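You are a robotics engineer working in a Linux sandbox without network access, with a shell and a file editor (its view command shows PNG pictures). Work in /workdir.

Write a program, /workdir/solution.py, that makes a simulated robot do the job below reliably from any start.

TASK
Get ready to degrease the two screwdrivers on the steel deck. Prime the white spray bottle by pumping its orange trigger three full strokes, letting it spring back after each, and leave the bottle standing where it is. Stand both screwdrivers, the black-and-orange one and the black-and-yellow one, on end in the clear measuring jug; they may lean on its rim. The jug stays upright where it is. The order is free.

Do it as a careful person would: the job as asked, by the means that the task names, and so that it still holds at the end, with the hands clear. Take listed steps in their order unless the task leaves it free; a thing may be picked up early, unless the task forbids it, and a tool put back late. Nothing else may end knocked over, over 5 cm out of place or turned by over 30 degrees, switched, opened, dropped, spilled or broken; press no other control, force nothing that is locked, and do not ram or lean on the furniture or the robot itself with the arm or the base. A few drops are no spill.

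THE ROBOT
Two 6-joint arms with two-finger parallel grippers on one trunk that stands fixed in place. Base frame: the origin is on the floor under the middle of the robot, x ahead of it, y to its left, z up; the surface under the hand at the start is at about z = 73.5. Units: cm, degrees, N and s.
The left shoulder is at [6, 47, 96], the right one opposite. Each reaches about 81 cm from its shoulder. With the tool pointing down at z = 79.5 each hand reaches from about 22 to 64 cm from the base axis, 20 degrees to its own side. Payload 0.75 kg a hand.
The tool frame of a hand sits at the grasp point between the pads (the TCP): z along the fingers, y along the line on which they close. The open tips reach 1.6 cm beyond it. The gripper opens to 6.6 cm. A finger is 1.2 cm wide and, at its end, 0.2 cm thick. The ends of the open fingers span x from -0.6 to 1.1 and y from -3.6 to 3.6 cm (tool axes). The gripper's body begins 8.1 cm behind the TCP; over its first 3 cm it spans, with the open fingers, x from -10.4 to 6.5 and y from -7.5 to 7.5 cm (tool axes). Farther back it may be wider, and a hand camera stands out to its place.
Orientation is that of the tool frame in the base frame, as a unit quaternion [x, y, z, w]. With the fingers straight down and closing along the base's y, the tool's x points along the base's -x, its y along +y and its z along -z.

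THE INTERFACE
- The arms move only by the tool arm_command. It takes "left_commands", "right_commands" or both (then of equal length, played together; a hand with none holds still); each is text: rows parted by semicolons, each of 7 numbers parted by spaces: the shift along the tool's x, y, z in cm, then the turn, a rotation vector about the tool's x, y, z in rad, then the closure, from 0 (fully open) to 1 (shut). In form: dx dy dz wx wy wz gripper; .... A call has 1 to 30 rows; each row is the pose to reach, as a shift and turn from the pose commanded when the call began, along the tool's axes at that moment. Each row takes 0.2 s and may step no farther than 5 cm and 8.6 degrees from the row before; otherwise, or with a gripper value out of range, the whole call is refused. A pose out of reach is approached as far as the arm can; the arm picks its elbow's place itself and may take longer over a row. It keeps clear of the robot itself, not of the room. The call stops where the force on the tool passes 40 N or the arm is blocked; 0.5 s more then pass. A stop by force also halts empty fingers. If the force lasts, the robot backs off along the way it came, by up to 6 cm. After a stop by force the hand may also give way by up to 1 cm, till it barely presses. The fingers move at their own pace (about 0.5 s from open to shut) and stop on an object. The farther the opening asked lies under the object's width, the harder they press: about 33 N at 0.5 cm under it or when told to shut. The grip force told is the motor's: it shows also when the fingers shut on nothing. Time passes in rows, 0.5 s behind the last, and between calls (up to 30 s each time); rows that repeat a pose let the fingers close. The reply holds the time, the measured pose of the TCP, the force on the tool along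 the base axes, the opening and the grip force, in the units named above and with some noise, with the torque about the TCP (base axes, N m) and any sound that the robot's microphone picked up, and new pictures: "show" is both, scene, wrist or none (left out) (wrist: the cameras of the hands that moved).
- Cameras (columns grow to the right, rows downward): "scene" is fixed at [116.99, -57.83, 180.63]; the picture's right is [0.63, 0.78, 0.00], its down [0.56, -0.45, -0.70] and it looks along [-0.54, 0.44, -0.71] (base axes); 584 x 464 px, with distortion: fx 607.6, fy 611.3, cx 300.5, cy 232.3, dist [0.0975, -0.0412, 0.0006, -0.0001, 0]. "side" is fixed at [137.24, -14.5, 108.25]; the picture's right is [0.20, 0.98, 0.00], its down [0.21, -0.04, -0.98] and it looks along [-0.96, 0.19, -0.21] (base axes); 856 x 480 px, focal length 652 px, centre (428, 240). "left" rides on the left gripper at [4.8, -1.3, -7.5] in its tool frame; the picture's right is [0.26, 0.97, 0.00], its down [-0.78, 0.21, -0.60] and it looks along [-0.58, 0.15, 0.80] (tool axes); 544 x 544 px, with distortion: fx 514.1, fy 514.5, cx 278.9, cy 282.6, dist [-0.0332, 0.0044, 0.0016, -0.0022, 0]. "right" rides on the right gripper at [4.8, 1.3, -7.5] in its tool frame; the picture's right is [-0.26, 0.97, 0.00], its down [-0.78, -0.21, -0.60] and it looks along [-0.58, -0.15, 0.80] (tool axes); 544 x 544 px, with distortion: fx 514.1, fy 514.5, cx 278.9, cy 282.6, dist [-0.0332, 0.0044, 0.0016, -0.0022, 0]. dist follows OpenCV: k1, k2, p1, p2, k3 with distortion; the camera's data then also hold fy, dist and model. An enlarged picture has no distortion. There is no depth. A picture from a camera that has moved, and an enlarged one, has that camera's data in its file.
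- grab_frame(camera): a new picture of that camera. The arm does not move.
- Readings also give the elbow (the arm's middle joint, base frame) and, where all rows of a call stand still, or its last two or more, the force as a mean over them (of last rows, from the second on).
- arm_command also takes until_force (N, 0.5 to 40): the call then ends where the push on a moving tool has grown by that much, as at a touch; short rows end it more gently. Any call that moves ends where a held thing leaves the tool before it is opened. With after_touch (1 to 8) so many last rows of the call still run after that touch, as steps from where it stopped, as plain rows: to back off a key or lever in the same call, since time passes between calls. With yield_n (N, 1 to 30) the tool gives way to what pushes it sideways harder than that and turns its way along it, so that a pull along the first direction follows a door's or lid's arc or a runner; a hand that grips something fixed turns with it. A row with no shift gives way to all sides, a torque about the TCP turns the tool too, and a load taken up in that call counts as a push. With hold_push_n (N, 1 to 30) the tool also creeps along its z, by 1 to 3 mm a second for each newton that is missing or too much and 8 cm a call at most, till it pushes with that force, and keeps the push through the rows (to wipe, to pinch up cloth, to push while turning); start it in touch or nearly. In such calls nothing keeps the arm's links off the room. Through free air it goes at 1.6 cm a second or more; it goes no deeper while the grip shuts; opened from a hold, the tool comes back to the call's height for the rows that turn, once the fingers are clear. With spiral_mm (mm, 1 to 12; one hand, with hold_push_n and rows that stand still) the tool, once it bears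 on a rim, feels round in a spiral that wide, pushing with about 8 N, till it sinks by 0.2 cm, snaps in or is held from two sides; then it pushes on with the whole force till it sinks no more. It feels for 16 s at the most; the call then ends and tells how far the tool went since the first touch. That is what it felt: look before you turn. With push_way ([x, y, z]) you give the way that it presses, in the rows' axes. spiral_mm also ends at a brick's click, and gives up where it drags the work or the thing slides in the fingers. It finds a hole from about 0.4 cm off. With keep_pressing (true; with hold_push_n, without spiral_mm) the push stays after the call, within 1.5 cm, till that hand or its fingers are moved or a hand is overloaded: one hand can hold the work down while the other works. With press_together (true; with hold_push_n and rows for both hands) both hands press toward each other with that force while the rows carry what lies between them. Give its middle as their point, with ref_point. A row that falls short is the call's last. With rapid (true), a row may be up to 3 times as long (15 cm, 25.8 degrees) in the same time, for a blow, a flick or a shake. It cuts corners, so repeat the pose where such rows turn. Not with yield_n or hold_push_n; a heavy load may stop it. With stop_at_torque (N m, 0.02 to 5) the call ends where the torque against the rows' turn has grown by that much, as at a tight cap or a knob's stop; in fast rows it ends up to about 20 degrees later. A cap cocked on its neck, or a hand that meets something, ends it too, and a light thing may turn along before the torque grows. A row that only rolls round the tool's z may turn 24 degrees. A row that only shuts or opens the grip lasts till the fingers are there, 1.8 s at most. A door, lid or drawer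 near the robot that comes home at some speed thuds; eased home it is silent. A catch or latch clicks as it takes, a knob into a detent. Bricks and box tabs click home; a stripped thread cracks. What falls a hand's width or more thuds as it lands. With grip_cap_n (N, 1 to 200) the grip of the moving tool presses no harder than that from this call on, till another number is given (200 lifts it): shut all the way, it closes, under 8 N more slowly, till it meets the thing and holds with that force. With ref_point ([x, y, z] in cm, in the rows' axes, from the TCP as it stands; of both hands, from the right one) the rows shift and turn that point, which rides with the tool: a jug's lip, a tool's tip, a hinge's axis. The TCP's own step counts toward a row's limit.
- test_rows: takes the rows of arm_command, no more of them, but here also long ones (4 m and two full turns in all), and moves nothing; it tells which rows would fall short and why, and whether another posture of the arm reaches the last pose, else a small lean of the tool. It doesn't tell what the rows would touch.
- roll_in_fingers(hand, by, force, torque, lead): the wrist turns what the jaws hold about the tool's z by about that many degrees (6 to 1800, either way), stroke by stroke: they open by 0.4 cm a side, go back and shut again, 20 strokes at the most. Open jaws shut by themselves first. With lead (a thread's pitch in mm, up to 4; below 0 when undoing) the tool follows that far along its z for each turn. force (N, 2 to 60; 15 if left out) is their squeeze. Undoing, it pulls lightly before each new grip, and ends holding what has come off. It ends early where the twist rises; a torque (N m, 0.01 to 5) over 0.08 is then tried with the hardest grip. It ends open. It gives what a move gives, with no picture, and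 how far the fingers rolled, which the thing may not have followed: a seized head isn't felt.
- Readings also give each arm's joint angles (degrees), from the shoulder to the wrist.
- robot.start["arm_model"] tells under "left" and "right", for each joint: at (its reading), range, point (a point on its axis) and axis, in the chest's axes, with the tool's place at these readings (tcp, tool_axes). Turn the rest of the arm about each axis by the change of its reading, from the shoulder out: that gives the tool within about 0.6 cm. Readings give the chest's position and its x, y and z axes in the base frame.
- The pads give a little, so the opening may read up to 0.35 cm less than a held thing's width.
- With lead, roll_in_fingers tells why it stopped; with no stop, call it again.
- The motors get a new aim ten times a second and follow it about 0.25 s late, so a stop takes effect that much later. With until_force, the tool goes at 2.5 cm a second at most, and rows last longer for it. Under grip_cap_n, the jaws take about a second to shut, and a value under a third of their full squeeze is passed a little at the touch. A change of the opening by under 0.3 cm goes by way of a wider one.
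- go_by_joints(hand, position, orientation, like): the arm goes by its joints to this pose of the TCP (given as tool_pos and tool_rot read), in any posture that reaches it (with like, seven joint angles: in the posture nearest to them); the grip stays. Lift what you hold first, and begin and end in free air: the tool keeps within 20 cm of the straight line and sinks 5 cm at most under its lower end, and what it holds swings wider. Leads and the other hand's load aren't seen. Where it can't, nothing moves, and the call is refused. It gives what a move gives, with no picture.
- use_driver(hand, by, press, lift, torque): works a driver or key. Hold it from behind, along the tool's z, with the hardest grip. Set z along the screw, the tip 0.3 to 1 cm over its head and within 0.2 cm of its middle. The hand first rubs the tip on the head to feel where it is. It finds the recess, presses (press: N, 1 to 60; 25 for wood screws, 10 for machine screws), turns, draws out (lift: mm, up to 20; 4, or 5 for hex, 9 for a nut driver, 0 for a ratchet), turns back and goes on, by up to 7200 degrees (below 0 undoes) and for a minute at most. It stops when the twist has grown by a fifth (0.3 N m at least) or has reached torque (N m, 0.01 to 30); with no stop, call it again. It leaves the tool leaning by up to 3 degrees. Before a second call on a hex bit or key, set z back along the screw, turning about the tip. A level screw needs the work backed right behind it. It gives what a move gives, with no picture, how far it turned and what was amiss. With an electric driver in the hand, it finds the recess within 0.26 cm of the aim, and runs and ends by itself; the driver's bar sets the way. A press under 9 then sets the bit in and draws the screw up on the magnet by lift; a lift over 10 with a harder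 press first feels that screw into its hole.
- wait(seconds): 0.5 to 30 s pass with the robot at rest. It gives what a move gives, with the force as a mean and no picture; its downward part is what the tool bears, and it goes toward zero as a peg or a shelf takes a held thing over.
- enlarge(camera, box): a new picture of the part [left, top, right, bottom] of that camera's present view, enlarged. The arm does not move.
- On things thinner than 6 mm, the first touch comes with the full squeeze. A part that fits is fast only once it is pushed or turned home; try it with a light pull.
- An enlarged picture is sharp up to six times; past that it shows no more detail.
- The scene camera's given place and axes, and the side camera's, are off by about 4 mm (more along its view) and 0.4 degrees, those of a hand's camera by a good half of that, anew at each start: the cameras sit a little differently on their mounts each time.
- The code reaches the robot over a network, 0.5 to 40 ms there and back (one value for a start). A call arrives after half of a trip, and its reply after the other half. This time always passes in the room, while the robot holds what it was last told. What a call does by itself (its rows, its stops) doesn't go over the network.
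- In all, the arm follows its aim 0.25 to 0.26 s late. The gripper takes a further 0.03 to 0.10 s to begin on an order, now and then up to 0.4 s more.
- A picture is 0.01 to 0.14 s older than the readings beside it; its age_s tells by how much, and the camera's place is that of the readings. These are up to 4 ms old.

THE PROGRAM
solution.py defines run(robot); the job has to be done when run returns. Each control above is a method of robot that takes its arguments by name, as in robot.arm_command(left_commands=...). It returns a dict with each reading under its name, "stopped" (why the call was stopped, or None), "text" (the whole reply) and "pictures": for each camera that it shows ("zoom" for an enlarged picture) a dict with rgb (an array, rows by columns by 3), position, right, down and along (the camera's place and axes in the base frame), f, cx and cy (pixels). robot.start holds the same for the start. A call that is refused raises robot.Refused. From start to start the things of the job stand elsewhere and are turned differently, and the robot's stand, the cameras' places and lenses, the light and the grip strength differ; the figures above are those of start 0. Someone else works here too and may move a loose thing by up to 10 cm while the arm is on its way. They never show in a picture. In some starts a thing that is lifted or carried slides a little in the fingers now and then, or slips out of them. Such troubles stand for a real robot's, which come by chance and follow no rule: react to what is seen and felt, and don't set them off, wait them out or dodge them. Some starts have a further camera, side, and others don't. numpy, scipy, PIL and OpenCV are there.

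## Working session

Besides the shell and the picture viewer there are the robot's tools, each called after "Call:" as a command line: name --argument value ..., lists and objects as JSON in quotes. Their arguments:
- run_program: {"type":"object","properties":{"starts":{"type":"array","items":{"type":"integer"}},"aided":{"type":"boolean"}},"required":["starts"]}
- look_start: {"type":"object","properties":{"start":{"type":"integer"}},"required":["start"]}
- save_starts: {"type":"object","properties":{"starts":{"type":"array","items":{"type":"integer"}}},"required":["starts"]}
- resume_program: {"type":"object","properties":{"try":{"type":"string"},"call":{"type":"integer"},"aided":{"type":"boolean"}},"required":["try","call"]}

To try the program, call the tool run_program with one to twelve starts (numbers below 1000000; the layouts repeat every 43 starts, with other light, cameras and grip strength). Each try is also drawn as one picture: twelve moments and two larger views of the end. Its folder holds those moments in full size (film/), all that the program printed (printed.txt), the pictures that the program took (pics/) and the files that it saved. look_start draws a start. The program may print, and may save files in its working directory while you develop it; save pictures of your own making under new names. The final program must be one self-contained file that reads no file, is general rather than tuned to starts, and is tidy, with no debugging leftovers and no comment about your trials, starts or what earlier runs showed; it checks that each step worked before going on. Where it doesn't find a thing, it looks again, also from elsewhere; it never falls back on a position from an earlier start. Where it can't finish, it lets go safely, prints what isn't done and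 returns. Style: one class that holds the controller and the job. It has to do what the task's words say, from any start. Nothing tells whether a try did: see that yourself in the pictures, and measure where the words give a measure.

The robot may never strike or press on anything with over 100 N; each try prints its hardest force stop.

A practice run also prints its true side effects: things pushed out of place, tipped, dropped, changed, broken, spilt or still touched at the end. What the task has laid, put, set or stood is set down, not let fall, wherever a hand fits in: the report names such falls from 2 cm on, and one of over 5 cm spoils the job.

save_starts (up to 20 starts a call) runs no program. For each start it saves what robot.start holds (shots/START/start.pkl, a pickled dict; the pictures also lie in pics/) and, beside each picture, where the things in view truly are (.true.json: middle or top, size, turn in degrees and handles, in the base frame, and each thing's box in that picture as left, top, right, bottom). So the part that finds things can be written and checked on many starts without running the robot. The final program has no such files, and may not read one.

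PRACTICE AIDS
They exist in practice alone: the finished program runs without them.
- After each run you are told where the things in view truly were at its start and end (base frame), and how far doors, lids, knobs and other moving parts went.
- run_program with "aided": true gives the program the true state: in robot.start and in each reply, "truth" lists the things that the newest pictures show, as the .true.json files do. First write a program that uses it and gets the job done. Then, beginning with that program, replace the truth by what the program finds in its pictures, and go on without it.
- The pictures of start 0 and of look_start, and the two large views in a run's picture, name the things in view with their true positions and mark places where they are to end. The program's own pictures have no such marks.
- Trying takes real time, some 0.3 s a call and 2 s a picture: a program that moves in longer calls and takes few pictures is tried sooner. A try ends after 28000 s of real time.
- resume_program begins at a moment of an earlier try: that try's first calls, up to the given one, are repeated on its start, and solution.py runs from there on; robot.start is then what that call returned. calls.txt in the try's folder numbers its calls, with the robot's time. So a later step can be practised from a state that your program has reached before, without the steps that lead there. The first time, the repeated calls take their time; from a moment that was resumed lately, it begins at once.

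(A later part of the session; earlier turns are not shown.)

```bash
cd /workdir && cat src/a_head.py src/b_shapes.py src/d_arm.py
```

```text
"""Prime the spray bottle and stand both screwdrivers in the measuring jug.

Lengths are in cm and angles in radians. A pose is a 4 x 4 matrix in the base frame.
"""
import itertools

import cv2
import numpy as np
from scipy.ndimage import map_coordinates
from scipy.spatial import ConvexHull, cKDTree
from scipy.spatial.transform import Rotation

DECK = 73.5
X, Y, Z = np.eye(3)
rad = np.radians


# ---------------------------------------------------------------- poses

def pose(position=(0, 0, 0), turn=(0, 0, 0)):
    """A pose from a position and a rotation vector."""
    result = np.eye(4)
    result[:3, :3] = cv2.Rodrigues(np.asarray(turn, float))[0]
    result[:3, 3] = position
    return result


def turned(axis, angles):
    """Turns about an axis, one pose for each angle."""
    angles = np.asarray(angles, float)
    result = np.tile(np.eye(4), angles.shape + (1, 1))
    result[..., :3, :3] = Rotation.from_rotvec(np.outer(angles, axis)).as_matrix().reshape(angles.shape + (3, 3))
    return result


def shifted(frame, shift):
    """The pose moved along the base axes."""
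    result = frame.copy()
    result[..., :3, 3] += shift
    return result


def place(frame, points):
    """Points given in a pose's own axes, in the base frame. With many poses, one set for each."""
    origin = frame[:3, 3] if frame.ndim == 2 else frame[..., None, :3, 3]
    return np.asarray(points, float) @ np.swapaxes(frame[..., :3, :3], -1, -2) + origin


def inverse(frame):
    result = np.eye(4)
    result[:3, :3] = frame[:3, :3].T
    result[:3, 3] = -frame[:3, :3].T @ frame[:3, 3]
    return result


def turn_of(frame):
    return Rotation.from_matrix(frame[:3, :3]).as_rotvec()


def between(first, second, shares):
    """Poses on the straight way from one pose to another."""
    step = inverse(first) @ second
    return np.array([first @ pose(share * step[:3, 3], share * turn_of(step)) for share in shares])


def heading(vector):
    return np.arctan2(vector[1], vector[0])


def wrap(angle):
    return (angle + np.pi) % (2 * np.pi) - np.pi


def gap(first, second):
    """The distance and the angle between two poses."""
    step = inverse(first) @ second
    return np.linalg.norm(step[:3, 3]), np.linalg.norm(turn_of(step))


# ---------------------------------------------------------------- shapes
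# A shape is a list of convex parts, each a colour and its corner points. A colour of None only hides.

def lathe(profile, along=Z, squash=1.0, sides=32):
    """Rings of (station, radius) about an axis."""
    angle = np.arange(sides) * 2 * np.pi / sides
    ring = np.outer(np.cos(angle), np.roll(along, 1)) + squash * np.outer(np.sin(angle), np.roll(along, 2))
    return np.vstack([station * along + radius * ring for station, radius in profile])


def slab(outline, half):
    """An outline in x and z, drawn out to both sides in y."""
    return np.array([(x, y, z) for x, z in outline for y in (-half, half)], float)


def driver_shape(colour, reach):
    """The origin is the middle of the handle and x points to the tip, which lies at reach."""
    return [(colour, lathe([(-4.6, 0.55), (-4.3, 1.22), (-3.8, 1.57), (-2.95, 1.64)], X, 0.96)),
            ('dark', lathe([(-2.95, 1.64), (-1.5, 1.68), (0.4, 1.62), (1.9, 1.52), (3.4, 1.23)], X, 0.96)),
            (colour, lathe([(3.4, 1.23), (4.9, 1.29), (5.4, 1.25), (5.8, 0.75)], X, 0.96)),
            ('steel', lathe([(5.8, 0.29), (reach - 1.6, 0.29)], X, sides=12)),
            ('dark', lathe([(reach - 1.6, 0.29), (reach - 0.4, 0.29), (reach, 0.1)], X, sides=12))]


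def bottle_shape(pull=0.0):
    """The origin is the middle of the foot and x points from the nozzle to the back of the head."""
    swing = pose((-3.2, 0, 24.8), -pull * Y) @ pose((3.2, 0, -24.8))
    return [('label', lathe([(0, 5.1), (0.8, 5.5), (9.7, 5.5)], squash=0.53)),
            ('white', np.vstack([lathe([(9.7, 5.5), (11.5, 5.2)], squash=0.53), lathe([(18.2, 1.45)])])),
            ('white', lathe([(18.2, 1.4), (21.0, 1.35)])),
            ('orange', lathe([(21.0, 1.63), (22.8, 1.63)])),
            ('orange', lathe([(22.8, 1.08), (23.8, 1.08)])),
            ('orange', place(swing, slab([(-4.67, 22.27), (-4.0, 22.27), (-3.9, 20.27), (-4.37, 20.27)], 0.63))),
            ('orange', place(swing, slab([(-4.67, 22.27), (-4.0, 22.27), (-3.2, 24.5), (-4.02, 24.7)], 0.63))),
            ('orange', slab([(-5.75, 25.3), (-4.5, 25.3), (-4.5, 26.8), (-5.75, 26.8)], 0.73)),
            ('white', slab([(-4.4, 24.9), (-1.1, 24.0), (1.7, 23.9), (3.5, 25.0), (3.1, 26.2), (2.3, 26.9),
                            (-4.2, 27.0)], 1.2)),
            ('white', slab([(1.7, 23.9), (3.3, 22.7), (3.9, 23.5), (3.5, 25.0)], 1.2))]


def finger_shape(opening):
    """The fingers in the tool frame: their tapered ends, then their roots."""
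    tip = [(x, y, 1.59) for x in (0.83, -0.16) for y in (0, 0.15)]
    middle = [(x, y, -2.64) for x in (1.63, -1.64) for y in (0.39, 2.16)]
    root = [(x, y, z) for x in (2.7, -2.7) for y in (0.55, 2.7) for z in (-4.8, -6.0)]
    return [(colour, (np.array(points) + opening / 2 * Y) * (1, side, 1))
            for colour, points in (('dark', tip + middle), (None, middle + root)) for side in (1, -1)]


REACH = {'orange screwdriver': 15.8, 'yellow screwdriver': 16.8}
DRIVERS = tuple(REACH)
JUG_HEIGHT, JUG_RIM, JUG_FOOT, JUG_FLOOR = 14.5, 5.95, 4.8, 0.4
JUG_YAWS = rad(np.arange(0, 360, 5))
STROKE = rad(20)
SHAPES = {
    'bottle': bottle_shape(),
    # The origin is the middle of the foot and x points to the handle.
    'jug': [('pale blue', lathe([(0, JUG_FOOT), (JUG_HEIGHT, JUG_RIM)], sides=48)),
            ('pale blue', slab([(-7.2, 14.5), (-5.0, 14.5), (-5.0, 11.0)], 0.5)),
            ('pale blue', slab([(5.8, 13.6), (9.0, 13.6), (9.9, 12.6), (5.8, 12.6)], 0.95)),
            ('pale blue', slab([(9.0, 12.6), (10.0, 12.6), (10.0, 3.4), (9.0, 3.4)], 0.95))],
    'orange screwdriver': driver_shape('orange', REACH['orange screwdriver']),
    'yellow screwdriver': driver_shape('yellow', REACH['yellow screwdriver']),
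    'tape measure': [('dark', slab([(-3.5, 0), (3.5, 0), (3.5, 3.4), (2.4, 5.8), (0, 6.7), (-2.4, 5.8),
                                    (-3.5, 3.4)], 1.6))]}


def resting(name, x, y, yaw):
    """The pose of a thing that rests on the deck. A screwdriver lies with its tip a little down."""
    frame = pose((x, y, DECK), (0, 0, yaw))
    return frame @ pose((0, 0, 1.52), (0, rad(2.5), 0)) if name in DRIVERS else frame


def moved(name, first, second, far):
    """Whether two poses of a resting thing differ by more than far, or by a turn that matters as much."""
    distance, angle = gap(first, second)
    return distance > far or (name in DRIVERS + ('bottle',) and angle > rad(6) * far)


def standing(name, jug, tip, side, short=0.0):
    """The pose of a screwdriver with its tip at an offset from the jug's middle, leaning toward the rim at the
    heading side, short of it by so much. It is the upright pose turned the shortest way."""
    top = (JUG_RIM - 1.85 - short) * np.array([np.cos(side), np.sin(side), 0]) + JUG_HEIGHT * Z
    foot = np.append(tip, JUG_FLOOR)
    swing = np.cross(Z, (top - foot) / np.linalg.norm(top - foot))
    swing *= np.arcsin(np.linalg.norm(swing)) / max(np.linalg.norm(swing), 1e-9)
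    return pose(jug[:3, 3] + foot, swing) @ pose(REACH[name] * Z, np.pi / 2 * Y)


def skin(shape):
    """Points about a centimetre apart all over a shape."""
    cloud = []
    for _, points in shape:
        for corners in points[ConvexHull(points).simplices]:
            count = int(np.linalg.norm(corners - np.roll(corners, 1, 0), axis=1).max() / 0.7) + 1
            cloud.append(np.array([(i, j, count - i - j) for i in range(count + 1)
                                   for j in range(count + 1 - i)]) @ corners / count)
    cloud = np.vstack(cloud)
    return cloud[np.unique(np.rint(cloud / 0.7), axis=0, return_index=True)[1]]


SKINS = {name: skin(shape) for name, shape in SHAPES.items() if name != 'jug'}
SKINS['jug'] = lathe([(z, np.interp(z, (0, JUG_HEIGHT), (JUG_FOOT, JUG_RIM)))
                      for z in np.linspace(0, JUG_HEIGHT, 16)], sides=40)
JUG_TRIM = skin(SHAPES['jug'][1:])


# ---------------------------------------------------------------- arms

HANDS = ('left', 'right')
SIDE = {'left': 1, 'right': -1}
SHOULDER = {hand: np.array([6.0, 47 * SIDE[hand], 96]) for hand in HANDS}
READING_SIGN = {'left': np.array([-1, 1, 1, -1, 1, -1]), 'right': np.ones(6)}
UPPER_ARM, FOREARM, HAND_LENGTH, WIDEST = np.array([5.955, 0, 30]), 30.0, 19.98, 6.6
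# The joints' ranges, less the straight elbow and the straight wrist, near which the tool is hard to steer.
LOWEST, HIGHEST = rad([[-175, -104, 20, -175, 10, -175], [175, 70, 172, 175, 126, 175]])
# About how far the hand's farthest part moves for each radian of a joint.
LEVER = np.array([50, 45, 38, 20, 24, 14])


def links(hand, joints):
    """The poses of the elbow, the wrist and the tool."""
    angle = np.moveaxis(np.asarray(joints, float), -1, 0)
    elbow = pose(SHOULDER[hand]) @ turned(Z, angle[0]) @ turned(Y, angle[1]) @ pose(UPPER_ARM)
    wrist = elbow @ turned(Y, angle[2]) @ pose(FOREARM * Z)
    return elbow, wrist, wrist @ turned(Z, angle[3]) @ turned(Y, angle[4]) @ turned(Z, angle[5]) @ pose(HAND_LENGTH * Z)


def joints_for(hand, frames):
    """The joint angles for tool poses. A pose out of reach gets a straight elbow, which is out of range."""
    x, y, z = np.moveaxis(frames[..., :3, 3] - HAND_LENGTH * frames[..., :3, 2] - SHOULDER[hand], -1, 0)
    upper, crank = np.linalg.norm(UPPER_ARM), np.arctan2(UPPER_ARM[0], UPPER_ARM[2])
    bend = np.arccos(np.clip((x * x + y * y + z * z - upper ** 2 - FOREARM ** 2) / (2 * upper * FOREARM), -1, 1))
    swing = np.arctan2(y, x)
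    lift = np.arctan2(np.hypot(x, y), z) - np.arctan2(FOREARM * np.sin(bend), upper + FOREARM * np.cos(bend)) - crank
    rest = turned(Y, -lift - bend - crank) @ turned(Z, -swing) @ frames
    return np.stack([swing, lift, bend + crank, np.arctan2(rest[..., 1, 2], rest[..., 0, 2]),
                     np.arccos(np.clip(rest[..., 2, 2], -1, 1)), np.arctan2(rest[..., 2, 1], -rest[..., 2, 0])], -1)


def leeway(joints):
    """How far the nearest joint is from the end of its range. The arm also needs some reach to spare, and its wrist
    has to stay in front of the shoulder's upright axis, round which it would whirl."""
    lift, bend = joints[..., 1], joints[..., 2]
    out, up = UPPER_ARM[0] + FOREARM * np.sin(bend), UPPER_ARM[2] + FOREARM * np.cos(bend)
    return np.minimum.reduce([np.minimum(joints - LOWEST, HIGHEST - joints).min(-1), (60.4 - np.hypot(out, up)) / 10,
                              (out * np.cos(lift) + up * np.sin(lift) - 10) / 25])


def sweep(corners, step):
    """Joint angles along straight legs through the corners, about step (cm) apart."""
    legs = [np.linspace(first, second, int(np.linalg.norm((second - first) * LEVER) / step) + 2)[1:]
            for first, second in zip(corners, corners[1:])]
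    return np.vstack([corners[0]] + legs)


def finger_balls(opening):
    """Balls (x, y, z, radius) in the tool frame that fill the fingers."""
    one = [(0.33, 0.15, 1.1, 0.55), (0.2, 0.45, 0, 0.9), (0.1, 0.85, -1.4, 1.25), (0.7, 1.3, -3, 1.25),
           (-0.7, 1.3, -3, 1.25), (1.4, 1.6, -5, 1.5), (-1.4, 1.6, -5, 1.5), (0, 1.6, -6.5, 1.9)]
    return np.array([(x, side * (y + opening / 2), z, radius) for x, y, z, radius in one for side in (1, -1)])


def hand_balls(hand):
    """The same for the rest of the hand: rail, plate, camera, motor housing, body and wrist."""
    return np.array([(0, y, -8.5, 2.3) for y in (-6, -3, 0, 3, 6)]
                    + [(x, y, -8.5, 1.8) for x in (-2.2, 2.2) for y in (-3.5, 0, 3.5)]
                    + [(5.3, -1.3 * SIDE[hand], -8.4, 2.0), (3.5, 0, -10.5, 2.0), (-5.5, 0, -11.3, 2.7)]
                    + [(x, y, -11.3, 2.5) for x in (-7, -9.2) for y in (-1, 1)]
                    + [(-0.5, 0, z, 3.6) for z in (-12, -15, -18, -21)])


def driver_balls(name, in_hand):
    """The same for a screwdriver that has this pose in the tool frame."""
    stations = np.array([(x, 1.7) for x in (-3.2, -1.5, 0.3, 2)] + [(x, 1.4) for x in (3.5, 4.8)]
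                        + [(x, 0.4) for x in np.linspace(6.5, REACH[name] - 0.4, 7)])
    return np.column_stack([place(in_hand, np.outer(stations[:, 0], X)), stations[:, 1]])


def arm_balls(hand, joints, carried):
    """The centres, in the base frame, and the radii of the balls that the tool carries and those of the arm."""
    elbow, _, tool = links(hand, joints)
    upper = SHOULDER[hand] + np.linspace(0.2, 1, 5)[:, None] * (elbow[..., None, :3, 3] - SHOULDER[hand])
    lower = place(elbow @ turned(Y, np.asarray(joints)[..., 2]), np.outer(np.linspace(5, 26, 6), Z))
    return (np.concatenate([place(tool, carried[:, :3]), lower, upper], -2),
            np.concatenate([carried[:, 3], np.full(6, 3.8), np.full(5, 5.0)]))


def clearance(centres, radii, tree, floor=DECK, most=6.0):
    """For each set of balls, its least distance from the points in the tree, the deck, the robot's own stand
    and the post at the deck's left end."""
    x, y, z = np.moveaxis(centres, -1, 0)
    room = np.minimum.reduce([z - floor, np.maximum(x - 19, z - 88), np.maximum(32 - x, 66 - y), np.hypot(x, y) - 6,
                              tree.query(centres, distance_upper_bound=most + radii.max())[0]])
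    return np.minimum((room - radii).min(-1), most)


def blocked_view(eye, points, centres, radii):
    """For each set of balls and its points, the share of the points that the balls hide from the eye."""
    rays = points - eye
    length = np.linalg.norm(rays, axis=-1)[..., None]
    along = (rays / length) @ np.swapaxes(centres - eye, -1, -2)
    aside = ((centres - eye) ** 2).sum(-1)[..., None, :] - along ** 2
    return ((aside < radii ** 2) & (along < length)).any(-1).mean(-1)


def grip_on(way, tilt, roll, station, opening):
    """The tool's pose in the frame of a lying screwdriver, with the fingertips just above the deck.

    The tool's x points to the tip (way 1) or the butt (way -1), and the fingers lean toward the tip by tilt.
    """
    grip = pose(turn=roll * X) @ pose(turn=(np.pi - tilt) * Y) @ pose(turn=(way > 0) * np.pi * Z)
    tips = place(grip, np.vstack([points for _, points in finger_shape(opening)]))
    rise = max((0.25 if roll else 0.55) - 1.52 - tips[:, 2].min(), 0) / grip[2, 2]
    return shifted(grip, station * X + rise * grip[:3, 2])


def parking_poses(hand, eye):
    """A pose at the deck's near corner and, if the arm hides the deck from the eye there, one farther out."""
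    poses = np.array([pose(SHOULDER[hand], SIDE[hand] * rad(swing) * Z) @ pose((out, 0, 10), np.pi * Y)
                      for swing, out in ((0, 21), (30, 17), (60, 17))])
    deck = np.mgrid[34:67:4, -52:26:4, DECK:DECK + 15:14].reshape(3, -1).T
    hidden = blocked_view(eye, deck, *arm_balls(hand, joints_for(hand, poses), hand_balls(hand)))
    return poses[sorted({0, np.argmin(hidden + 0.03 * np.arange(len(poses)))})]


# ---------------------------------------------------------------- planning

HOVER = JUG_HEIGHT + 3.0
RELEASE_OPENING = 5.2
BLOCKED = 1e5


def route(hand, start, goal, carried, loaded, tree, chance):
    """Corners, as joint angles, of a short way that keeps clear of things; None if there is none.

    A load is kept low and over the deck.
    """
    def judge(corners):
        path = sweep(corners, 2.5)
        room, spare = clearance(*arm_balls(hand, path, carried), tree), leeway(path)
        lack = (np.maximum(min(2.0, room[0] - 0.3, room[-1] - 0.3) - room, 0).sum()
                + 20 * np.maximum(min(0, spare[0], spare[-1]) - spare, 0).sum())
        length = np.linalg.norm(np.diff(path, axis=0) * LEVER, axis=1).sum()
        x, _, z = links(hand, path)[2][:, :3, 3].T
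        exposure = loaded * (((z - DECK) / 25) ** 2 + (np.maximum(np.abs(x - 48) - 8, 0) / 5) ** 2).sum()
        return length + 3 * exposure + 3 * (np.maximum(5.5 - room, 0) ** 2).sum() + (lack > 0) * BLOCKED + 50 * lack

    def raised(joints):
        tool = links(hand, joints)[2]
        inward = (SHOULDER[hand] - tool[:3, 3]) * (0.15, 0.15, 0)
        shifts = 4 * Z, 10 * Z, 18 * Z, inward + 8 * Z, inward + 18 * Z
        found = joints_for(hand, np.array([shifted(tool, shift) for shift in shifts]))
        found = joints + wrap(found - joints)
        return [[]] + [[via] for via in found[leeway(found) > 0]]

    ways = [[start] + first + last + [goal] for first in raised(start) for last in raised(goal)]
    costs = [judge(way) for way in ways]
    for attempt in range(600):
        if attempt >= (200 if loaded else 60) and min(costs) < BLOCKED:
            break
        way = list(ways[np.argmin(costs)])
        if len(way) > 4:
            del way[chance.integers(1, len(way) - 1)]
        leg = chance.integers(1, len(way))
        via = way[leg - 1] + chance.uniform(0.2, 0.8) * (way[leg] - way[leg - 1])
        via = via + chance.uniform(0.1, 0.6) * chance.normal((0, -0.5, -0.3, 0, 0, 0), (1, 0.7, 0.7, 1.5, 1, 1.5))
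        ways.append(way[:leg] + [np.clip(via, LOWEST + 0.05, HIGHEST - 0.05)] + way[leg:])
        costs.append(judge(ways[-1]) + 3 * (len(way) - 1))
    return ways[np.argmin(costs)] if min(costs) < BLOCKED else None


def rate_poses(hand, tools, carried, tree):
    """For each sequence of tool poses: the joints' least leeway and the hand's least clearance."""
    joints = joints_for(hand, tools)
    spare = np.where(np.abs(np.diff(joints, axis=-2)).max((-1, -2)) < 1.5, leeway(joints).min(-1), -1)
    room = np.full(len(tools), -9.0)
    if (spare > 0).any():
        room[spare > 0] = clearance(*arm_balls(hand, joints[spare > 0], carried), tree, DECK - 2.5).min(-1)
    return spare, room


def grasp_stops(grip):
    """The tool's poses on the way to a grip: from where the camera sees all of the handle, to the grip itself."""
    look = 7 if grip[0, 0] > 0 else 4
    return np.array([grip @ pose(offset) for offset in ((look, 0, -12), (1, 0, -5), (0, 0, -2.5), (0, 0, 0))])


def grip_family(openings, tilts, rolls, stations):
    """For each opening, the merits and the stops of all these grips, with the hand turned either way."""
    kinds = list(itertools.product((-1, 1), rad(tilts), rad(rolls), stations))
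    merits = np.array([-6 * abs(roll) - 1.5 * abs(tilt - rad(10)) - 4 * max(abs(tilt) - rad(28), 0) - 0.6 * way
                       - 0.3 * abs(station + 1.8) for way, tilt, roll, station in kinds])
    return {opening: (merits + 0.4 * (opening - WIDEST),
                      np.array([grasp_stops(grip_on(*kind, opening)) for kind in kinds])) for opening in openings}


USUAL_GRIPS = grip_family((WIDEST, 5.4), (-15, 0, 15, 28, 40), (0, -10, 10), (-1.8, -0.6))
AWKWARD_GRIPS = grip_family((5.4, 4.6), (-45, -30, -15, 0, 15, 28, 40), (0, -10, 10, -18, 18), (-2.8, -1.8, -0.6, 1))


def grasp_options(hand, lying, tree, grips):
    """Those of the grips on a lying screwdriver that the hand can reach, each as (merit, grip, opening)."""
    options, body = [], hand_balls(hand)
    for opening, (merits, stops) in grips.items():
        tools = lying @ stops
        spare, room = rate_poses(hand, tools, np.vstack([finger_balls(opening), body]), tree)
        room = np.minimum(room, (place(tools[:, -1], body[:, :3])[..., 2] - body[:, 3]).min(-1) - DECK)
        merits = merits + 1.5 * np.minimum(room, 2.5) + 2 * np.minimum(spare / rad(20), 1)
        options += [(merits[k], stops[k, -1], opening) for k in np.flatnonzero((spare > rad(3)) & (room > 0.3))]
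    return options


def stand_option(hand, name, in_hand, jug, tree, neighbour, eye, whim):
    """The best way to stand a held screwdriver in the jug, as (merit, tip, side, spin), or None.

    in_hand is its pose in the tool frame, neighbour a tree of what is in the jug, eye a camera that should see both.
    whim gives so many numbers to add to the merits.
    """
    leans = [(place(pose(turn=side * Z), (along, across, 0))[:2], side) for side in rad(np.arange(0, 360, 30))
             for along, across in ((-1.0, 0), (-0.3, 1.5), (-0.3, -1.5))]
    spins = rad(np.arange(0, 360, 15))
    stands = np.array([standing(name, jug, tip, side, 0.5) for tip, side in leans])
    own = driver_balls(name, np.eye(4))
    apart = np.full(len(stands), 2.5)
    if neighbour is not None:
        for up in np.arange(0, HOVER, 1.5):
            distance = neighbour.query(place(shifted(stands, up * Z), own[:, :3]))[0]
            apart = np.minimum(apart, (distance - own[:, 3]).min(-1))
    drivers = (stands[:, None] @ turned(X, spins)).reshape(-1, 4, 4)
    tool = drivers @ inverse(in_hand)
    tools = np.stack([shifted(tool, up * Z) for up in (HOVER, 9, 4, 0)]
                     + [shifted(tool @ pose(-back * Z), 0.4 * back * Z) for back in (3, 7)], 1)
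    carried = np.vstack([finger_balls(RELEASE_OPENING), hand_balls(hand)])
    spare, room = rate_poses(hand, tools, carried, tree)
    good = np.flatnonzero((spare > rad(3)) & (room > 0.3))
    if not len(good):
        return None
    arm = arm_balls(hand, joints_for(hand, tools[good, 0]), carried)
    hidden = blocked_view(eye, place(shifted(drivers[good], HOVER * Z), np.outer((-4, 3.5, 5, 9, 14), X)), *arm)
    covered = blocked_view(eye, place(jug, lathe([(0, JUG_FOOT), (JUG_HEIGHT, JUG_RIM)], sides=8)), *arm)
    lean = good // len(spins)
    merit = (1.5 * np.minimum(room[good], 2.5) + 2.5 * np.minimum(spare[good] / rad(20), 1) + 1.2 * apart[lean]
             - 2.5 * hidden - 3 * ramp(covered, 0.4, 1) - 0.2 * (lean % 3 > 0) + whim(len(good)))
    best = good[merit.argmax()]
    return (merit.max(), *leans[best // len(spins)], spins[best % len(spins)])


def lay_options(hand, name, in_hand, tree):
    """Free places on the deck for the screwdriver that the hand holds, the roomiest first, each as its pose and the
    tool's. Where the hand cannot lay it flat, one end goes down first."""
    spots = np.array([resting(name, x, y, yaw) for x in (39, 45, 51, 57) for y in range(-48, 36, 7)
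                      for yaw in rad(np.arange(0, 360, 30))])
    spots = spots[np.abs(place(spots, REACH[name] * X[None])[:, 0, 0] - 49) < 15]
    carried = np.vstack([finger_balls(RELEASE_OPENING), hand_balls(hand), driver_balls(name, in_hand)])
    apart = np.minimum(tree.query(place(spots, driver_balls(name, np.eye(4))[:, :3]))[0].min(-1), 10)
    for end, pitch in ((0, 0), (-4, -15), (REACH[name], 6), (REACH[name], 12)):
        tool = spots @ pose(end * X, rad(pitch) * Y) @ pose(-end * X) @ inverse(in_hand)
        spare, room = rate_poses(hand, np.stack([shifted(tool, 8 * Z), tool, tool @ pose(-5 * Z)], 1), carried, tree)
        good = np.flatnonzero((spare > rad(5)) & (room > 1) & (apart > 4))
        if len(good):
            return [(spots[k], tool[k]) for k in good[np.argsort(-apart[good] - 5 * np.minimum(spare[good], 0.4))]]
    return []
```

```bash
cd /workdir && cat src/c_vision.py; cat dev/tail.py
```

```text
# ---------------------------------------------------------------- pictures

KEY = {'orange screwdriver': 'orange', 'yellow screwdriver': 'yellow', 'jug': 'pale blue', 'bottle': 'orange',
       'tape measure': 'dark'}
ANCHOR = {'orange screwdriver': 4.5 * X, 'yellow screwdriver': 4.5 * X, 'jug': 7 * Z, 'bottle': 21.9 * Z,
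          'tape measure': 3.3 * Z}
WARM = ('orange', 'yellow')
# The scores from which a sighting counts: found afresh, and followed from a known pose.
SURE, LIKELY = 0.68, 0.55


def ramp(value, zero, one):
    return np.clip((value - zero) / (one - zero), 0, 1)


def camera_of(picture):
    """A pinhole view: the camera's pose, its lens and the picture without distortion."""
    frame = pose(picture['position'])
    frame[:3, :3] = Rotation.from_matrix(np.array([picture[k] for k in ('right', 'down', 'along')]).T).as_matrix()
    lens = np.array([[picture['f'], 0, picture['cx']], [0, picture.get('fy', picture['f']), picture['cy']], Z])
    rgb = np.ascontiguousarray(picture['rgb'], np.float32)
    seen = np.ones(rgb.shape[:2], np.float32)
    if picture.get('dist') is not None:
        rgb, seen = (cv2.undistort(image, lens, np.asarray(picture['dist'], float)) for image in (rgb, seen))
    return {'pose': frame, 'lens': lens, 'rgb': rgb, 'seen': seen > 0.99}


def project(view, points):
    """Pixels and depths of points."""
    local = (np.asarray(points, float) - view['pose'][:3, 3]) @ view['pose'][:3, :3]
    return (local @ view['lens'].T)[..., :2] / np.maximum(local[..., 2:], 0.2), local[..., 2]


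def pick(image, pixels, outside=0):
    """The image's values at the nearest pixels."""
    column, row = np.moveaxis(np.rint(np.clip(pixels, -1, 1e5)).astype(np.int32), -1, 0)
    height, width = image.shape[:2]
    inside = (column >= 0) & (column < width) & (row >= 0) & (row < height)
    return np.where(inside, image[row.clip(0, height - 1), column.clip(0, width - 1)], outside)


def deck_colour(view):
    """The colour in which this camera shows the bare deck."""
    pixels, depth = project(view, np.stack(np.broadcast_arrays(*np.ogrid[30:66, -55:75], DECK), -1).reshape(-1, 3))
    pixels = pixels[(depth > 5) & (pick(view['seen'], pixels) > 0)]
    colours = np.stack([pick(view['rgb'][..., k], pixels) for k in range(3)], -1)
    if len(colours) < 50:
        colours = view['rgb'].reshape(-1, 3)
    light = colours.mean(1)
    bright = light > 0.6 * np.percentile(light, 75)
    return np.median(colours[bright] / light[bright, None], 0) * np.median(light[bright])


def classify(view, grey):
    """Adds a map for each colour to the view, and the smooth images in which edges are sought."""
    red, green, blue = np.moveaxis(cv2.GaussianBlur(view['rgb'], (0, 0), 0.8) / grey.astype(np.float32), -1, 0)
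    light = (red + green + blue) / 3
    warmth = (red - blue) / (red + blue + 0.1)
    hue = (red - green) / np.maximum(red - blue, 1e-3)
    vivid = ramp(warmth, 0.18, 0.3) * ramp(light, 0.08, 0.16)
    deep_blue = ramp(warmth, -0.22, -0.3) * ramp(light, 0.1, 0.2)
    view['maps'] = {
        'orange': vivid * ramp(hue, 0.38, 0.48) * ramp(hue, 0.95, 0.85),
        'yellow': vivid * ramp(hue, 0.44, 0.34),
        'pale blue': ramp(warmth, -0.05, -0.1) * ramp(warmth, -0.3, -0.24) * ramp(light, 0.3, 0.5),
        'deep blue': deep_blue,
        'dark': np.maximum(ramp(light, 0.7, 0.5) * (1 - vivid), deep_blue),
        'white': ramp(light, 1.1, 1.4) * ramp(np.abs(warmth), 0.2, 0.1)}
    view['light'] = light
    view['edges'] = {'warm': red - blue, 'light': 0.5 * np.log(light + 0.15)}
    return view


def draw(view, shape, frame):
    """Which part shows at each pixel (-1 for none), and each part's outline as indices of its points."""
    parts = np.full(view['seen'].shape, -1, np.int16)
    placed = [place(frame, points) for _, points in shape]
    outlines = {}
    for k in np.argsort([-np.linalg.norm(points.mean(0) - view['pose'][:3, 3]) for points in placed]):
        pixels, depth = project(view, placed[k])
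        front = np.flatnonzero(depth > 0.5)
        if len(front) >= 3:
            hull = front[cv2.convexHull(pixels[front].astype(np.float32), returnPoints=False).ravel()]
            cv2.fillConvexPoly(parts, np.rint(pixels[hull] * 8).astype(np.int32), int(k), shift=3)
            if len(front) == len(depth):
                outlines[k] = hull
    return parts, outlines


def mask(view, shape, frame):
    """Leaves out what this shape covers in the view."""
    view['seen'] &= cv2.dilate((draw(view, shape, frame)[0] >= 0).astype(np.uint8), np.ones((7, 7))) == 0


def uncovered(view):
    """The view without what may stand before the jug or in it: the dark arms and the screwdrivers."""
    maps, light = view['maps'], view['light']
    clear = maps['pale blue'] > 0.5
    dark = light < (min(0.6, 0.75 * np.median(light[clear])) if clear.any() else 0.6)
    cover = (dark | (np.maximum.reduce([maps['deep blue'], maps['orange'], maps['yellow']]) > 0.5)) & ~clear
    return dict(view, seen=view['seen'] & (cv2.dilate(cover.astype(np.uint8), np.ones((3, 3))) == 0))


def contour(view, shape, frame, colours, count=260):
    """Points on the visible borders of these colours: (point, outward normal, inner colour, outer colour)."""
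    parts, outlines = draw(view, shape, frame)
    names = np.array([str(colour) for colour, _ in shape] + ['ground'])
    found = [np.zeros((0, 3))], [np.zeros((0, 2))], [names[:0]], [names[:0]]
    for k, hull in outlines.items():
        if names[k] not in colours:
            continue
        corners = shape[k][1][np.append(hull, hull[0])]
        pixels = project(view, place(frame, corners))[0]
        sides = np.diff(pixels, axis=0)
        run = np.append(0, np.cumsum(np.linalg.norm(sides, axis=1)))
        at = np.arange(0.7, run[-1], max(2.0, run[-1] / 600))
        side = np.searchsorted(run, at) - 1
        share = ((at - run[side]) / (run[side + 1] - run[side]))[:, None]
        points = corners[side] * (1 - share) + corners[side + 1] * share
        spots = project(view, place(frame, points))[0]
        normals = sides[side] @ [[0, -1], [1, 0]] / (run[side + 1] - run[side])[:, None]
        outer = names[pick(parts, spots + 2.5 * normals, -1)]
        keep = (pick(parts, spots - 1.2 * normals, -1) == k) & (outer != names[k]) & (outer != 'None')
        for reach in (-4, 0, 4):
            keep &= pick(view['seen'], spots + reach * normals) > 0
        for store, values in zip(found, (points, normals, np.full(len(at), names[k]), outer)):
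            store.append(values[keep])
    found = [np.concatenate(store) for store in found]
    return [values[::max(1, len(values) // count)] for values in found]


def edge_offsets(view, spots, normals, inner, outer, reach, by_region):
    """How far along each normal the picture's edge lies, and whether there is one."""
    steps = np.arange(-reach, reach + 1)
    lines = spots[:, None] + steps[:, None] * normals[:, None]
    offsets, sure = np.zeros(len(spots)), np.zeros(len(spots), bool)
    for inside, outside in set(zip(inner, outer)):
        chosen = (inner == inside) & (outer == outside)
        if by_region:
            if inside not in view['maps']:
                continue
            profile = (pick(view['maps'][inside], lines[chosen]) - 0.5) * pick(view['seen'], lines[chosen])
            total = np.cumsum(profile, 1)
            best = total.argmax(1)
            offsets[chosen] = steps[best] + 0.5
            sure[chosen] = (total.max(1) > 0.5) & (total.max(1) - total[:, -1] > 0.5)
            continue
        if inside in WARM or outside in WARM or inside == 'pale blue':
            image, sign = view['edges']['warm'], 1 if inside in WARM else -1
        else:
            image, sign = view['edges']['light'], 1 if inside == 'white' else -1
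        profile = sign * map_coordinates(image, lines[chosen][..., ::-1].transpose(2, 0, 1), order=1, mode='nearest')
        fall = profile[:, :-2] - profile[:, 2:]
        best = (fall * np.exp(-0.5 * (steps[1:-1] / reach) ** 2))[:, 1:-1].argmax(1) + 1
        before, peak, after = (fall[np.arange(len(best)), best + k] for k in (-1, 0, 1))
        offsets[chosen] = steps[best + 1] + np.clip((after - before) / (2 * (2 * peak - before - after) + 1e-9), -1, 1)
        sure[chosen] = (peak > 0.035) & (peak >= np.maximum(before, after))
    return offsets, sure


def fit(view, shape, build, spread, colours, first):
    """Fits the pose build(numbers) to the picture's edges. The numbers are expected within spread of zero.

    Edges are first sought up to so many pixels away. Gives the numbers and the share of the outline on an edge.
    """
    spread = np.asarray(spread, float)
    numbers, share = np.zeros(len(spread)), 0.0
    for reach in [int(np.clip(k * first, 7, 45)) for k in (1, 0.7, 0.45, 0.25)] + [6, 5, 4, 4]:
        points, normals, inner, outer = contour(view, shape, build(numbers), colours)
        if len(points) < 10:
            return numbers, 0.0
        spots = project(view, place(build(numbers), points))[0]
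        offsets, sure = edge_offsets(view, spots, normals, inner, outer, reach, reach > 6)
        slopes = np.stack([((project(view, place(build(numbers + 1e-3 * nudge), points))[0] - spots) * normals).sum(1)
                           for nudge in np.diag(spread)], 1) * 1e3
        step, noise = np.zeros(len(spread)), max(1.2, reach / 4)
        for _ in range(5):
            weights = sure / (1 + ((offsets - slopes @ step) / noise) ** 2) / (2.5 * noise) ** 2
            step = np.linalg.solve(slopes.T @ (weights[:, None] * slopes) + np.eye(len(spread)),
                                   slopes.T @ (weights * offsets) - numbers / spread)
        numbers = numbers + step * spread
        share = float(np.mean(sure & (np.abs(offsets - slopes @ step) < 3)))
    return numbers, share


def agreement(view, shape, frame, key):
    """How well the picture shows the shape's key colour at this pose (1 at best), and the share of it in view."""
    parts = draw(view, shape, frame)[0]
    keyed, dark, label = (np.isin(parts, [k for k, (colour, _) in enumerate(shape) if colour == wanted])
                          for wanted in (key, 'dark', 'label'))
    own = keyed & view['seen']
    if own.sum() < 12:
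        return 0.0, 0.0
    width = 2 * max(2, int(0.12 * np.sqrt(own.sum()))) + 1
    around = (cv2.dilate(own.astype(np.uint8), np.ones((width, width))) > 0) & ~keyed & ~label & view['seen']
    score = view['maps'][key][own].mean() - 0.7 * view['maps'][key][around].sum() / max(around.sum(), 1)
    if (dark & view['seen']).any():
        score = min(score, view['maps']['dark'][dark & view['seen']].mean() + 0.2)
    if key == 'dark':
        score *= ramp(view['maps']['deep blue'][own].mean(), 0.005, 0.03)
    points = np.vstack([(corners + corners.mean(0)) / 2 for colour, corners in shape if colour == key])
    pixels, depth = project(view, place(frame, points))
    return float(score), float(np.mean((depth > 1) & (pick(view['seen'], pixels) > 0)))


def match(view, name, build, spread, search, shape=None):
    """Fits a thing within search (cm) of build(0). A sighting holds its pose, the numbers, a score and the share
    of it that is in view."""
    shape, key = shape or SHAPES[name], KEY[name]
    depth = project(view, place(build(np.zeros(len(spread))), ANCHOR[name]))[1]
    colours = (key, 'dark', 'steel') if name in DRIVERS else (key,)
    numbers, share = fit(view, shape, build, spread, colours, search * view['lens'][0, 0] / max(depth, 1))
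    fill, shown = agreement(view, shape, build(numbers), key)
    return {'pose': build(numbers), 'numbers': numbers, 'score': min((fill + share) / 2, fill + 0.15), 'shown': shown}


def track(view, name, frame, shift, turn, shape=None):
    """Fits a thing that lies within about shift and turn of a pose. With no turn, it only slides on the deck."""
    anchor = place(frame, ANCHOR[name])
    spread = [shift] * 3 + [turn] * 3 if turn else [shift] * 2 + [1e-6] * 4
    return match(view, name, lambda numbers: pose(anchor + numbers[:3], numbers[3:]) @ pose(-anchor) @ frame,
                 spread, 1.5 * shift, shape)


def probes(name):
    """Points of a thing with the colour that they show from any side, and a weight."""
    key = KEY[name]
    if name in DRIVERS:
        return ([((x, 0, 0), key, 1.0) for x in (-4.0, 3.9, 5.0)] + [((x, 0, 0), 'dark', 0.4) for x in (-2, 0, 2)]
                + [((x, 0, 0), key, -0.5) for x in (-6.5, -1.5, 1.5, 7.5)]
                + [((x, 0, 0), 'dark', 0.1) for x in (8, 10, 12, 14)]
                + [((x, y, 0), key, -0.2) for x in (-4, 4.5) for y in (-3, 3)])
    if name == 'jug':
        return [(point, key, 1.0) for point in lathe([(0.6, 4.2), (7, 4.8), (13.9, 5.4)], sides=12)]
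    if name == 'bottle':
        return ([((x, 0, z), key, 1.0) for x, z in ((-5.2, 26), (-4.1, 20.8), (-4.2, 22.2), (-1, 21.9), (1, 21.9))]
                + [((x, 0, z), key, -0.7) for x, z in ((-1.5, 26), (2.5, 25.5), (0, 18), (0, 15), (-6.5, 21), (4, 20))]
                + [((x, 0, z), 'white', 0.2) for x, z in ((-2, 26.5), (1.5, 26.5), (0, 15), (-2, 12.5), (2, 12.5))])
    return ([((x, y, z), key, 1.0) for x, z in ((-3, 0.6), (3, 0.6), (0, 6), (-2.5, 4.5), (2.5, 4.5)) for y in (-1, 1)]
            + [((x, y, z), key, -0.3) for x, y, z in lathe([(0, 6.5), (7.5, 5)], sides=6)])


def probe_scores(view, probe_list, frames):
    """For each pose, how well the probes match."""
    points, colours, weights = zip(*probe_list)
    pixels, depth = project(view, place(frames, points))
    known = (depth > 1) * pick(view['seen'], pixels)
    return sum(weight * known[:, k] * pick(view['maps'][colour], pixels[:, k])
               for k, (colour, weight) in enumerate(zip(colours, weights))) / sum(w for w in weights if w > 0)


def candidates(view, name, centre, reach, count=3):
    """The best distinct resting states (x, y, yaw) within reach (in x and y) of centre."""
    step = 0.7 if name == 'tape measure' else 0.5
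    grid = np.stack(np.meshgrid(*(np.arange(c - r, c + r + step, step) for c, r in zip(centre, reach))), -1)
    grid = grid.reshape(-1, 2)
    height = place(resting(name, 0, 0, 0), ANCHOR[name])[2]
    pixels, depth = project(view, np.column_stack([grid, np.full(len(grid), height)]))
    seeds = view['maps'][KEY[name]] * view['seen']
    if name == 'tape measure':
        width = int(7 * view['lens'][0, 0] / max(np.median(depth), 25)) + 1
        seeds = seeds * cv2.dilate(view['maps']['deep blue'], np.ones((width, width)))
    grid = grid[(depth > 1) & (pick(seeds, pixels) > 0.4)]
    if not len(grid):
        return []
    grid = grid[::1 + len(grid) // 3000]
    yaws = rad({'jug': [0], 'tape measure': range(0, 180, 15), 'bottle': range(0, 360, 10)}.get(name, range(0, 360, 6)))
    frames = np.repeat([resting(name, 0, 0, yaw) for yaw in yaws], len(grid), 0)
    frames[:, :2, 3] = np.tile(grid, (len(yaws), 1)) - (frames[:, :3, :3] @ ANCHOR[name])[:, :2]
    scores = probe_scores(view, probes(name), frames)
    states = np.column_stack([frames[:, :2, 3], np.repeat(yaws, len(grid))])
    found = []
    while len(found) < count and scores.max() > 0.3:
        best = states[scores.argmax()]
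        alike = (np.linalg.norm(states[:, :2] - best[:2], axis=1) < 3) & (np.abs(wrap(states[:, 2] - best[2])) < 0.8)
        top = states[alike & (scores > scores.max() - 0.02)]
        found.append(np.append(top[:, :2].mean(0), best[2] + wrap(top[:, 2] - best[2]).mean()))
        scores[alike] = 0
    return found


def seek(view, name, frames, shape):
    """Fits a screwdriver that is off the deck, from the likeliest of these poses, whose height is about right."""
    frames, key = np.array(frames), KEY[name]
    pixels, depth = project(view, place(frames, [points.mean(0) for colour, points in shape if colour == key]))
    blobs = cv2.GaussianBlur(view['maps'][key] * view['seen'], (0, 0), view['lens'][0, 0] / max(depth.mean(), 20))
    likely = frames[np.argsort(-pick(blobs, pixels).sum(1))[:40]]
    first = max(likely, key=lambda frame: agreement(view, shape, frame, key)[0])
    middle = first[:3, 3]
    return match(view, name, lambda numbers: pose(middle + numbers[:3], numbers[3:]) @ pose(-middle) @ first,
                 [1.5, 1.5, 0.5] + [rad(4)] * 3, 1.0, shape)


def sight_standing(view, name, jug):
    """The best sighting of the part of a screwdriver that stands out of the jug."""
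    tips = [np.zeros(2)] + [point[:2] for point in lathe([(0, 2), (0, 4)], sides=8)]
    frames = [standing(name, jug, tip, side) for tip in tips for side in rad(np.arange(0, 360, 10))]
    top = [SHAPES[name][0], ('dark', lathe([(-2.95, 1.64), (-0.8, 1.66)], X, 0.96)),
           (None, lathe([(-0.8, 1.66), (3.4, 1.23)], X, 0.96))]
    return seek(view, name, frames, top)


def sight_rim(view, jug, turn):
    """The best sighting of the partly hidden jug near this pose; None if too little of its outline shows."""
    view, body, found = uncovered(view), SHAPES['jug'][:1], []
    for shift in (0 * X, 3 * X, -3 * X, 3 * Y, -3 * Y):
        seen = track(view, 'jug', shifted(jug, shift), 1.2, turn, body)
        if len(contour(view, body, seen['pose'], (KEY['jug'],))[0]) > 45:
            found.append((seen['score'] - 0.02 * gap(jug, seen['pose'])[0], seen))
    return max(found, key=lambda pair: pair[0])[1] if found else None


def handle_evidence(view, frame):
    """For each of JUG_YAWS, how much of the jug's handle shows there (or is missing) beside its body."""
    body = cv2.dilate((draw(view, SHAPES['jug'][:1], frame)[0] >= 0).astype(np.uint8), np.ones((3, 3))) > 0
    points = [(7, 0, 13.1), (8.3, 0, 13.1)] + [(9.5, 0, z) for z in np.arange(4.0, 13)]
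    pixels, depth = project(view, place(frame @ turned(Z, JUG_YAWS - heading(frame[:3, 0])), points))
    evidence = (view['maps']['pale blue'] - 0.25 * (1 - view['maps']['dark'])) * (view['seen'] & ~body)
    return (pick(evidence, pixels) * (depth > 1)).sum(1)


def sight(view, name, centre=(49, -8), reach=(25, 62)):
    """The best sighting of a resting thing in one view, or None. It also holds the state (x, y, yaw).

    A hand's camera may be higher or lower and tilted about the tool; the sighting's pose takes that in.
    """
    best, pivot = None, view.get('pivot')
    view = uncovered(view) if name == 'jug' else view
    for state in candidates(view, name, centre, reach, 1 if name == 'jug' else 3):
        def build(numbers, state=state):
            frame = resting(name, *(state + numbers[:3]))
            if pivot is None:
                return frame
            return pose(pivot + numbers[3] * Z, np.append(numbers[4:], 0)) @ pose(-pivot) @ frame

        spread = [2, 2, 1e-6 if name == 'jug' else 0.2] + ([] if pivot is None else [1.0, rad(3), rad(3)])
        found = match(view, name, build, spread, 1.2, SHAPES['jug'][:1] if name == 'jug' else None)
        if best is None or found['score'] > best['score']:
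            best = dict(found, state=state + found['numbers'][:3])
    if best and name == 'jug':
        best['handle'] = handle_evidence(view, best['pose'])
    return best


def sight_near(view, name, frame):
    """The same for a thing that should rest at this pose, seen by a hand's camera that may point well off."""
    eye, pivot = view['pose'], view['pivot']
    turns = (turned(X, rad(np.arange(-16, 17)))[:, None, None] @ turned(Y, rad(np.arange(-20, 21)))[:, None]
             @ turned(Z, rad([-6, 0, 6]))).reshape(-1, 4, 4)
    frames = np.concatenate([eye @ pose(nearer * Z) @ turns @ inverse(eye) @ frame for nearer in (-1.5, 0, 1.5)])
    seen = track(view, name, frames[probe_scores(view, probes(name), frames).argmax()], 1.0, rad(5))
    seen = track(view, name, seen['pose'], 0.8, rad(4))
    up = (seen['pose'] @ inverse(frame))[:3, 2]
    level = pose(pivot, np.cross(up, Z)) @ pose(-pivot) @ seen['pose']
    return dict(seen, state=np.append(level[:2, 3], heading(level[:3, 0])))


def counts(name, seen, shown):
    """Whether a sighting is good, with at least this share of the thing in view. Of the clear jug, less will do."""
    least = (LIKELY, min(shown, 0.5)) if name == 'jug' else (SURE, shown)
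    return bool(seen) and seen['score'] > least[0] and seen['shown'] > least[1]




# ================================================================ practice harness
import pickle, traceback, time
np.set_printoptions(precision=2, suppress=True, linewidth=200)
LOG = []
TRACE = open('trace.txt', 'w')
_print = print
def say(*a): _print(*a, file=TRACE, flush=True)
def print(*a): _print(*a); say(*a)
def _strip(reply):
    r = {k: v for k, v in reply.items() if k != 'pictures'}
    r['pictures'] = {c: dict({k: v for k, v in p.items() if k != 'rgb'}, png=cv2.imencode('.png', np.asarray(p['rgb'])[..., ::-1])[1].tobytes())
                     for c, p in (reply.get('pictures') or {}).items()}
    return r
DEPTH = [0]
def _wrap_fn(name, thing_of):
    inner = globals()[name]
    def outer(view, *a, **k):
        DEPTH[0] += 1
        try: r = inner(view, *a, **k)
        finally: DEPTH[0] -= 1
        if DEPTH[0] == 0:
            thing = thing_of(a)
            LOG.append((name, thing, r and {k: v for k, v in r.items()}, view['pose'], ()))
            if r and (name != 'sight' or r['score'] > 0.4):
                say('   ', name, thing, 'score %.2f shown %.2f' % (r['score'], r['shown']), r['pose'][:3, 3], 'yaw %.0f' % np.degrees(heading(r['pose'][:3, 0])), r['numbers'][:3], np.degrees(r['numbers'][3:]) if name != 'sight' else '')
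        return r
    globals()[name] = outer
for _n in ('sight', 'track', 'seek', 'sight_standing', 'match'): _wrap_fn(_n, lambda a: a[0])
_wrap_fn('sight_rim', lambda a: 'jug')
class Dev(Job):
    n = 0
    told = {}
    def call(self, control, **arguments):
        reply = super().call(control, **arguments)
        self.n += 1
        LOG.append(('call', control, arguments, _strip(reply), self.n))
        if control != 'arm_command': say('#%d' % self.n, control, arguments.get('camera'))
        if reply.get('stopped'): print('#%d STOP' % self.n, reply['stopped'][:110])
        for t in reply.get('truth') or []:
            if control != 'arm_command' and 'battery' not in t['name']:
                line = (t['name'], t.get('centre'), t.get('yaw'), t.get('tilt'), t.get('foot_top_z'), t.get('handles'), t.get('now'))
                if self.told.get(t['name']) != line: say('      truth', *[x for x in line if x is not None])
                self.told[t['name']] = line
        if reply.get('heard'): say('HEARD', reply['heard'])
        return reply
    def follow(self, hand, path, closures=None, learn=False, **options):
        try:
            return super().follow(hand, path, closures, learn, **options)
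        finally:
            goal = links(hand, path[-1])[2]; tool = self.tool(hand)
            say('#%d t%.0f' % (self.n, self.reading['time_s']), hand[0], len(path), tool[:3, 3], 'miss', tool[:3, 3] - goal[:3, 3], 'o', self.opening(hand), self.reading[hand + '_gripper_force'], 'F', self.reading[hand + '_wrist_force'])
    def see_load(self, hand):
        before = self.held[hand][1]; r = super().see_load(hand); d = inverse(before) @ self.held[hand][1]
        say('    load', self.held[hand][1][:3, 3], 'change', d[:3, 3], np.degrees(turn_of(d)))
        if np.linalg.norm(d[:3, 3]) > 0.7 or np.linalg.norm(turn_of(d)[1:]) > 0.15: print('#%d slid' % self.n, d[:3, 3].round(1), np.degrees(turn_of(d)).round())
        return r
    def see_error(self, hand, error):
        e = super().see_error(hand, error)
        if e is not None:
            d = inverse(e) @ self.tool(hand) @ self.held[hand][1]
            say('    error', e[:3, :3] @ self.things['jug'][:3, 3] + e[:3, 3] - self.things['jug'][:3, 3], 'handle-jug', d[:3, 3] - self.things['jug'][:3, 3])
            LOG.append(('error', self.held[hand][0], dict(rel=d[:3, 3] - self.things['jug'][:3, 3], axis=d[:3, 0]), None, ()))
        return e
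    def pick_up(self, name):
        m, h, g, o = self.plan_grasp(name, self.things[name]) or (0, '-', np.eye(4), 0)
        print('#%d pick' % self.n, name[:6], h, 'm %.1f way %d tilt %d roll %d g %.1f o %.1f' % (m, np.sign(g[0,0]), np.degrees(np.arcsin(g[0,2])), np.degrees(np.arcsin(g[1,2])), g[0,3], o))
        return super().pick_up(name)
    def touch_down(self, hand, goal):
        super().touch_down(hand, goal)
        say('    touched at', self.tool(hand)[2, 3] - goal[2, 3])
        if self.robot.start.get('truth'): self.scene_view()
    def attempt(self, step, *arguments):
        say('STEP', step.__name__, [a for a in arguments if isinstance(a, str)])
        ok = super().attempt(step, *arguments)
        if not ok: print('  (at #%d in %s)' % (self.n, step.__name__))
        return ok
    def search(self, names):
        n = self.n; super().search(names)
        if any(e[0] == 'call' and e[4] > n and e[2].get('camera') in HANDS for e in LOG): print('#%d searched' % self.n, [x[:6] for x in names], 'missing', self.missing)
def run(robot):
    job = Dev(robot)
    LOG.append(('call', 'start', {}, _strip(robot.start), 0))
    try:
        MAIN(job)
    except Exception:
        print(traceback.format_exc())
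    finally:
        say('mounts', {h: np.array(m).round(2).tolist() for h, m in job.mounts.items()})
        say('leads', {h: np.degrees(m) for h, m in job.trim.items()})
        pickle.dump(LOG, open('log.pkl', 'wb'))
def MAIN(job):
    job.run()
```

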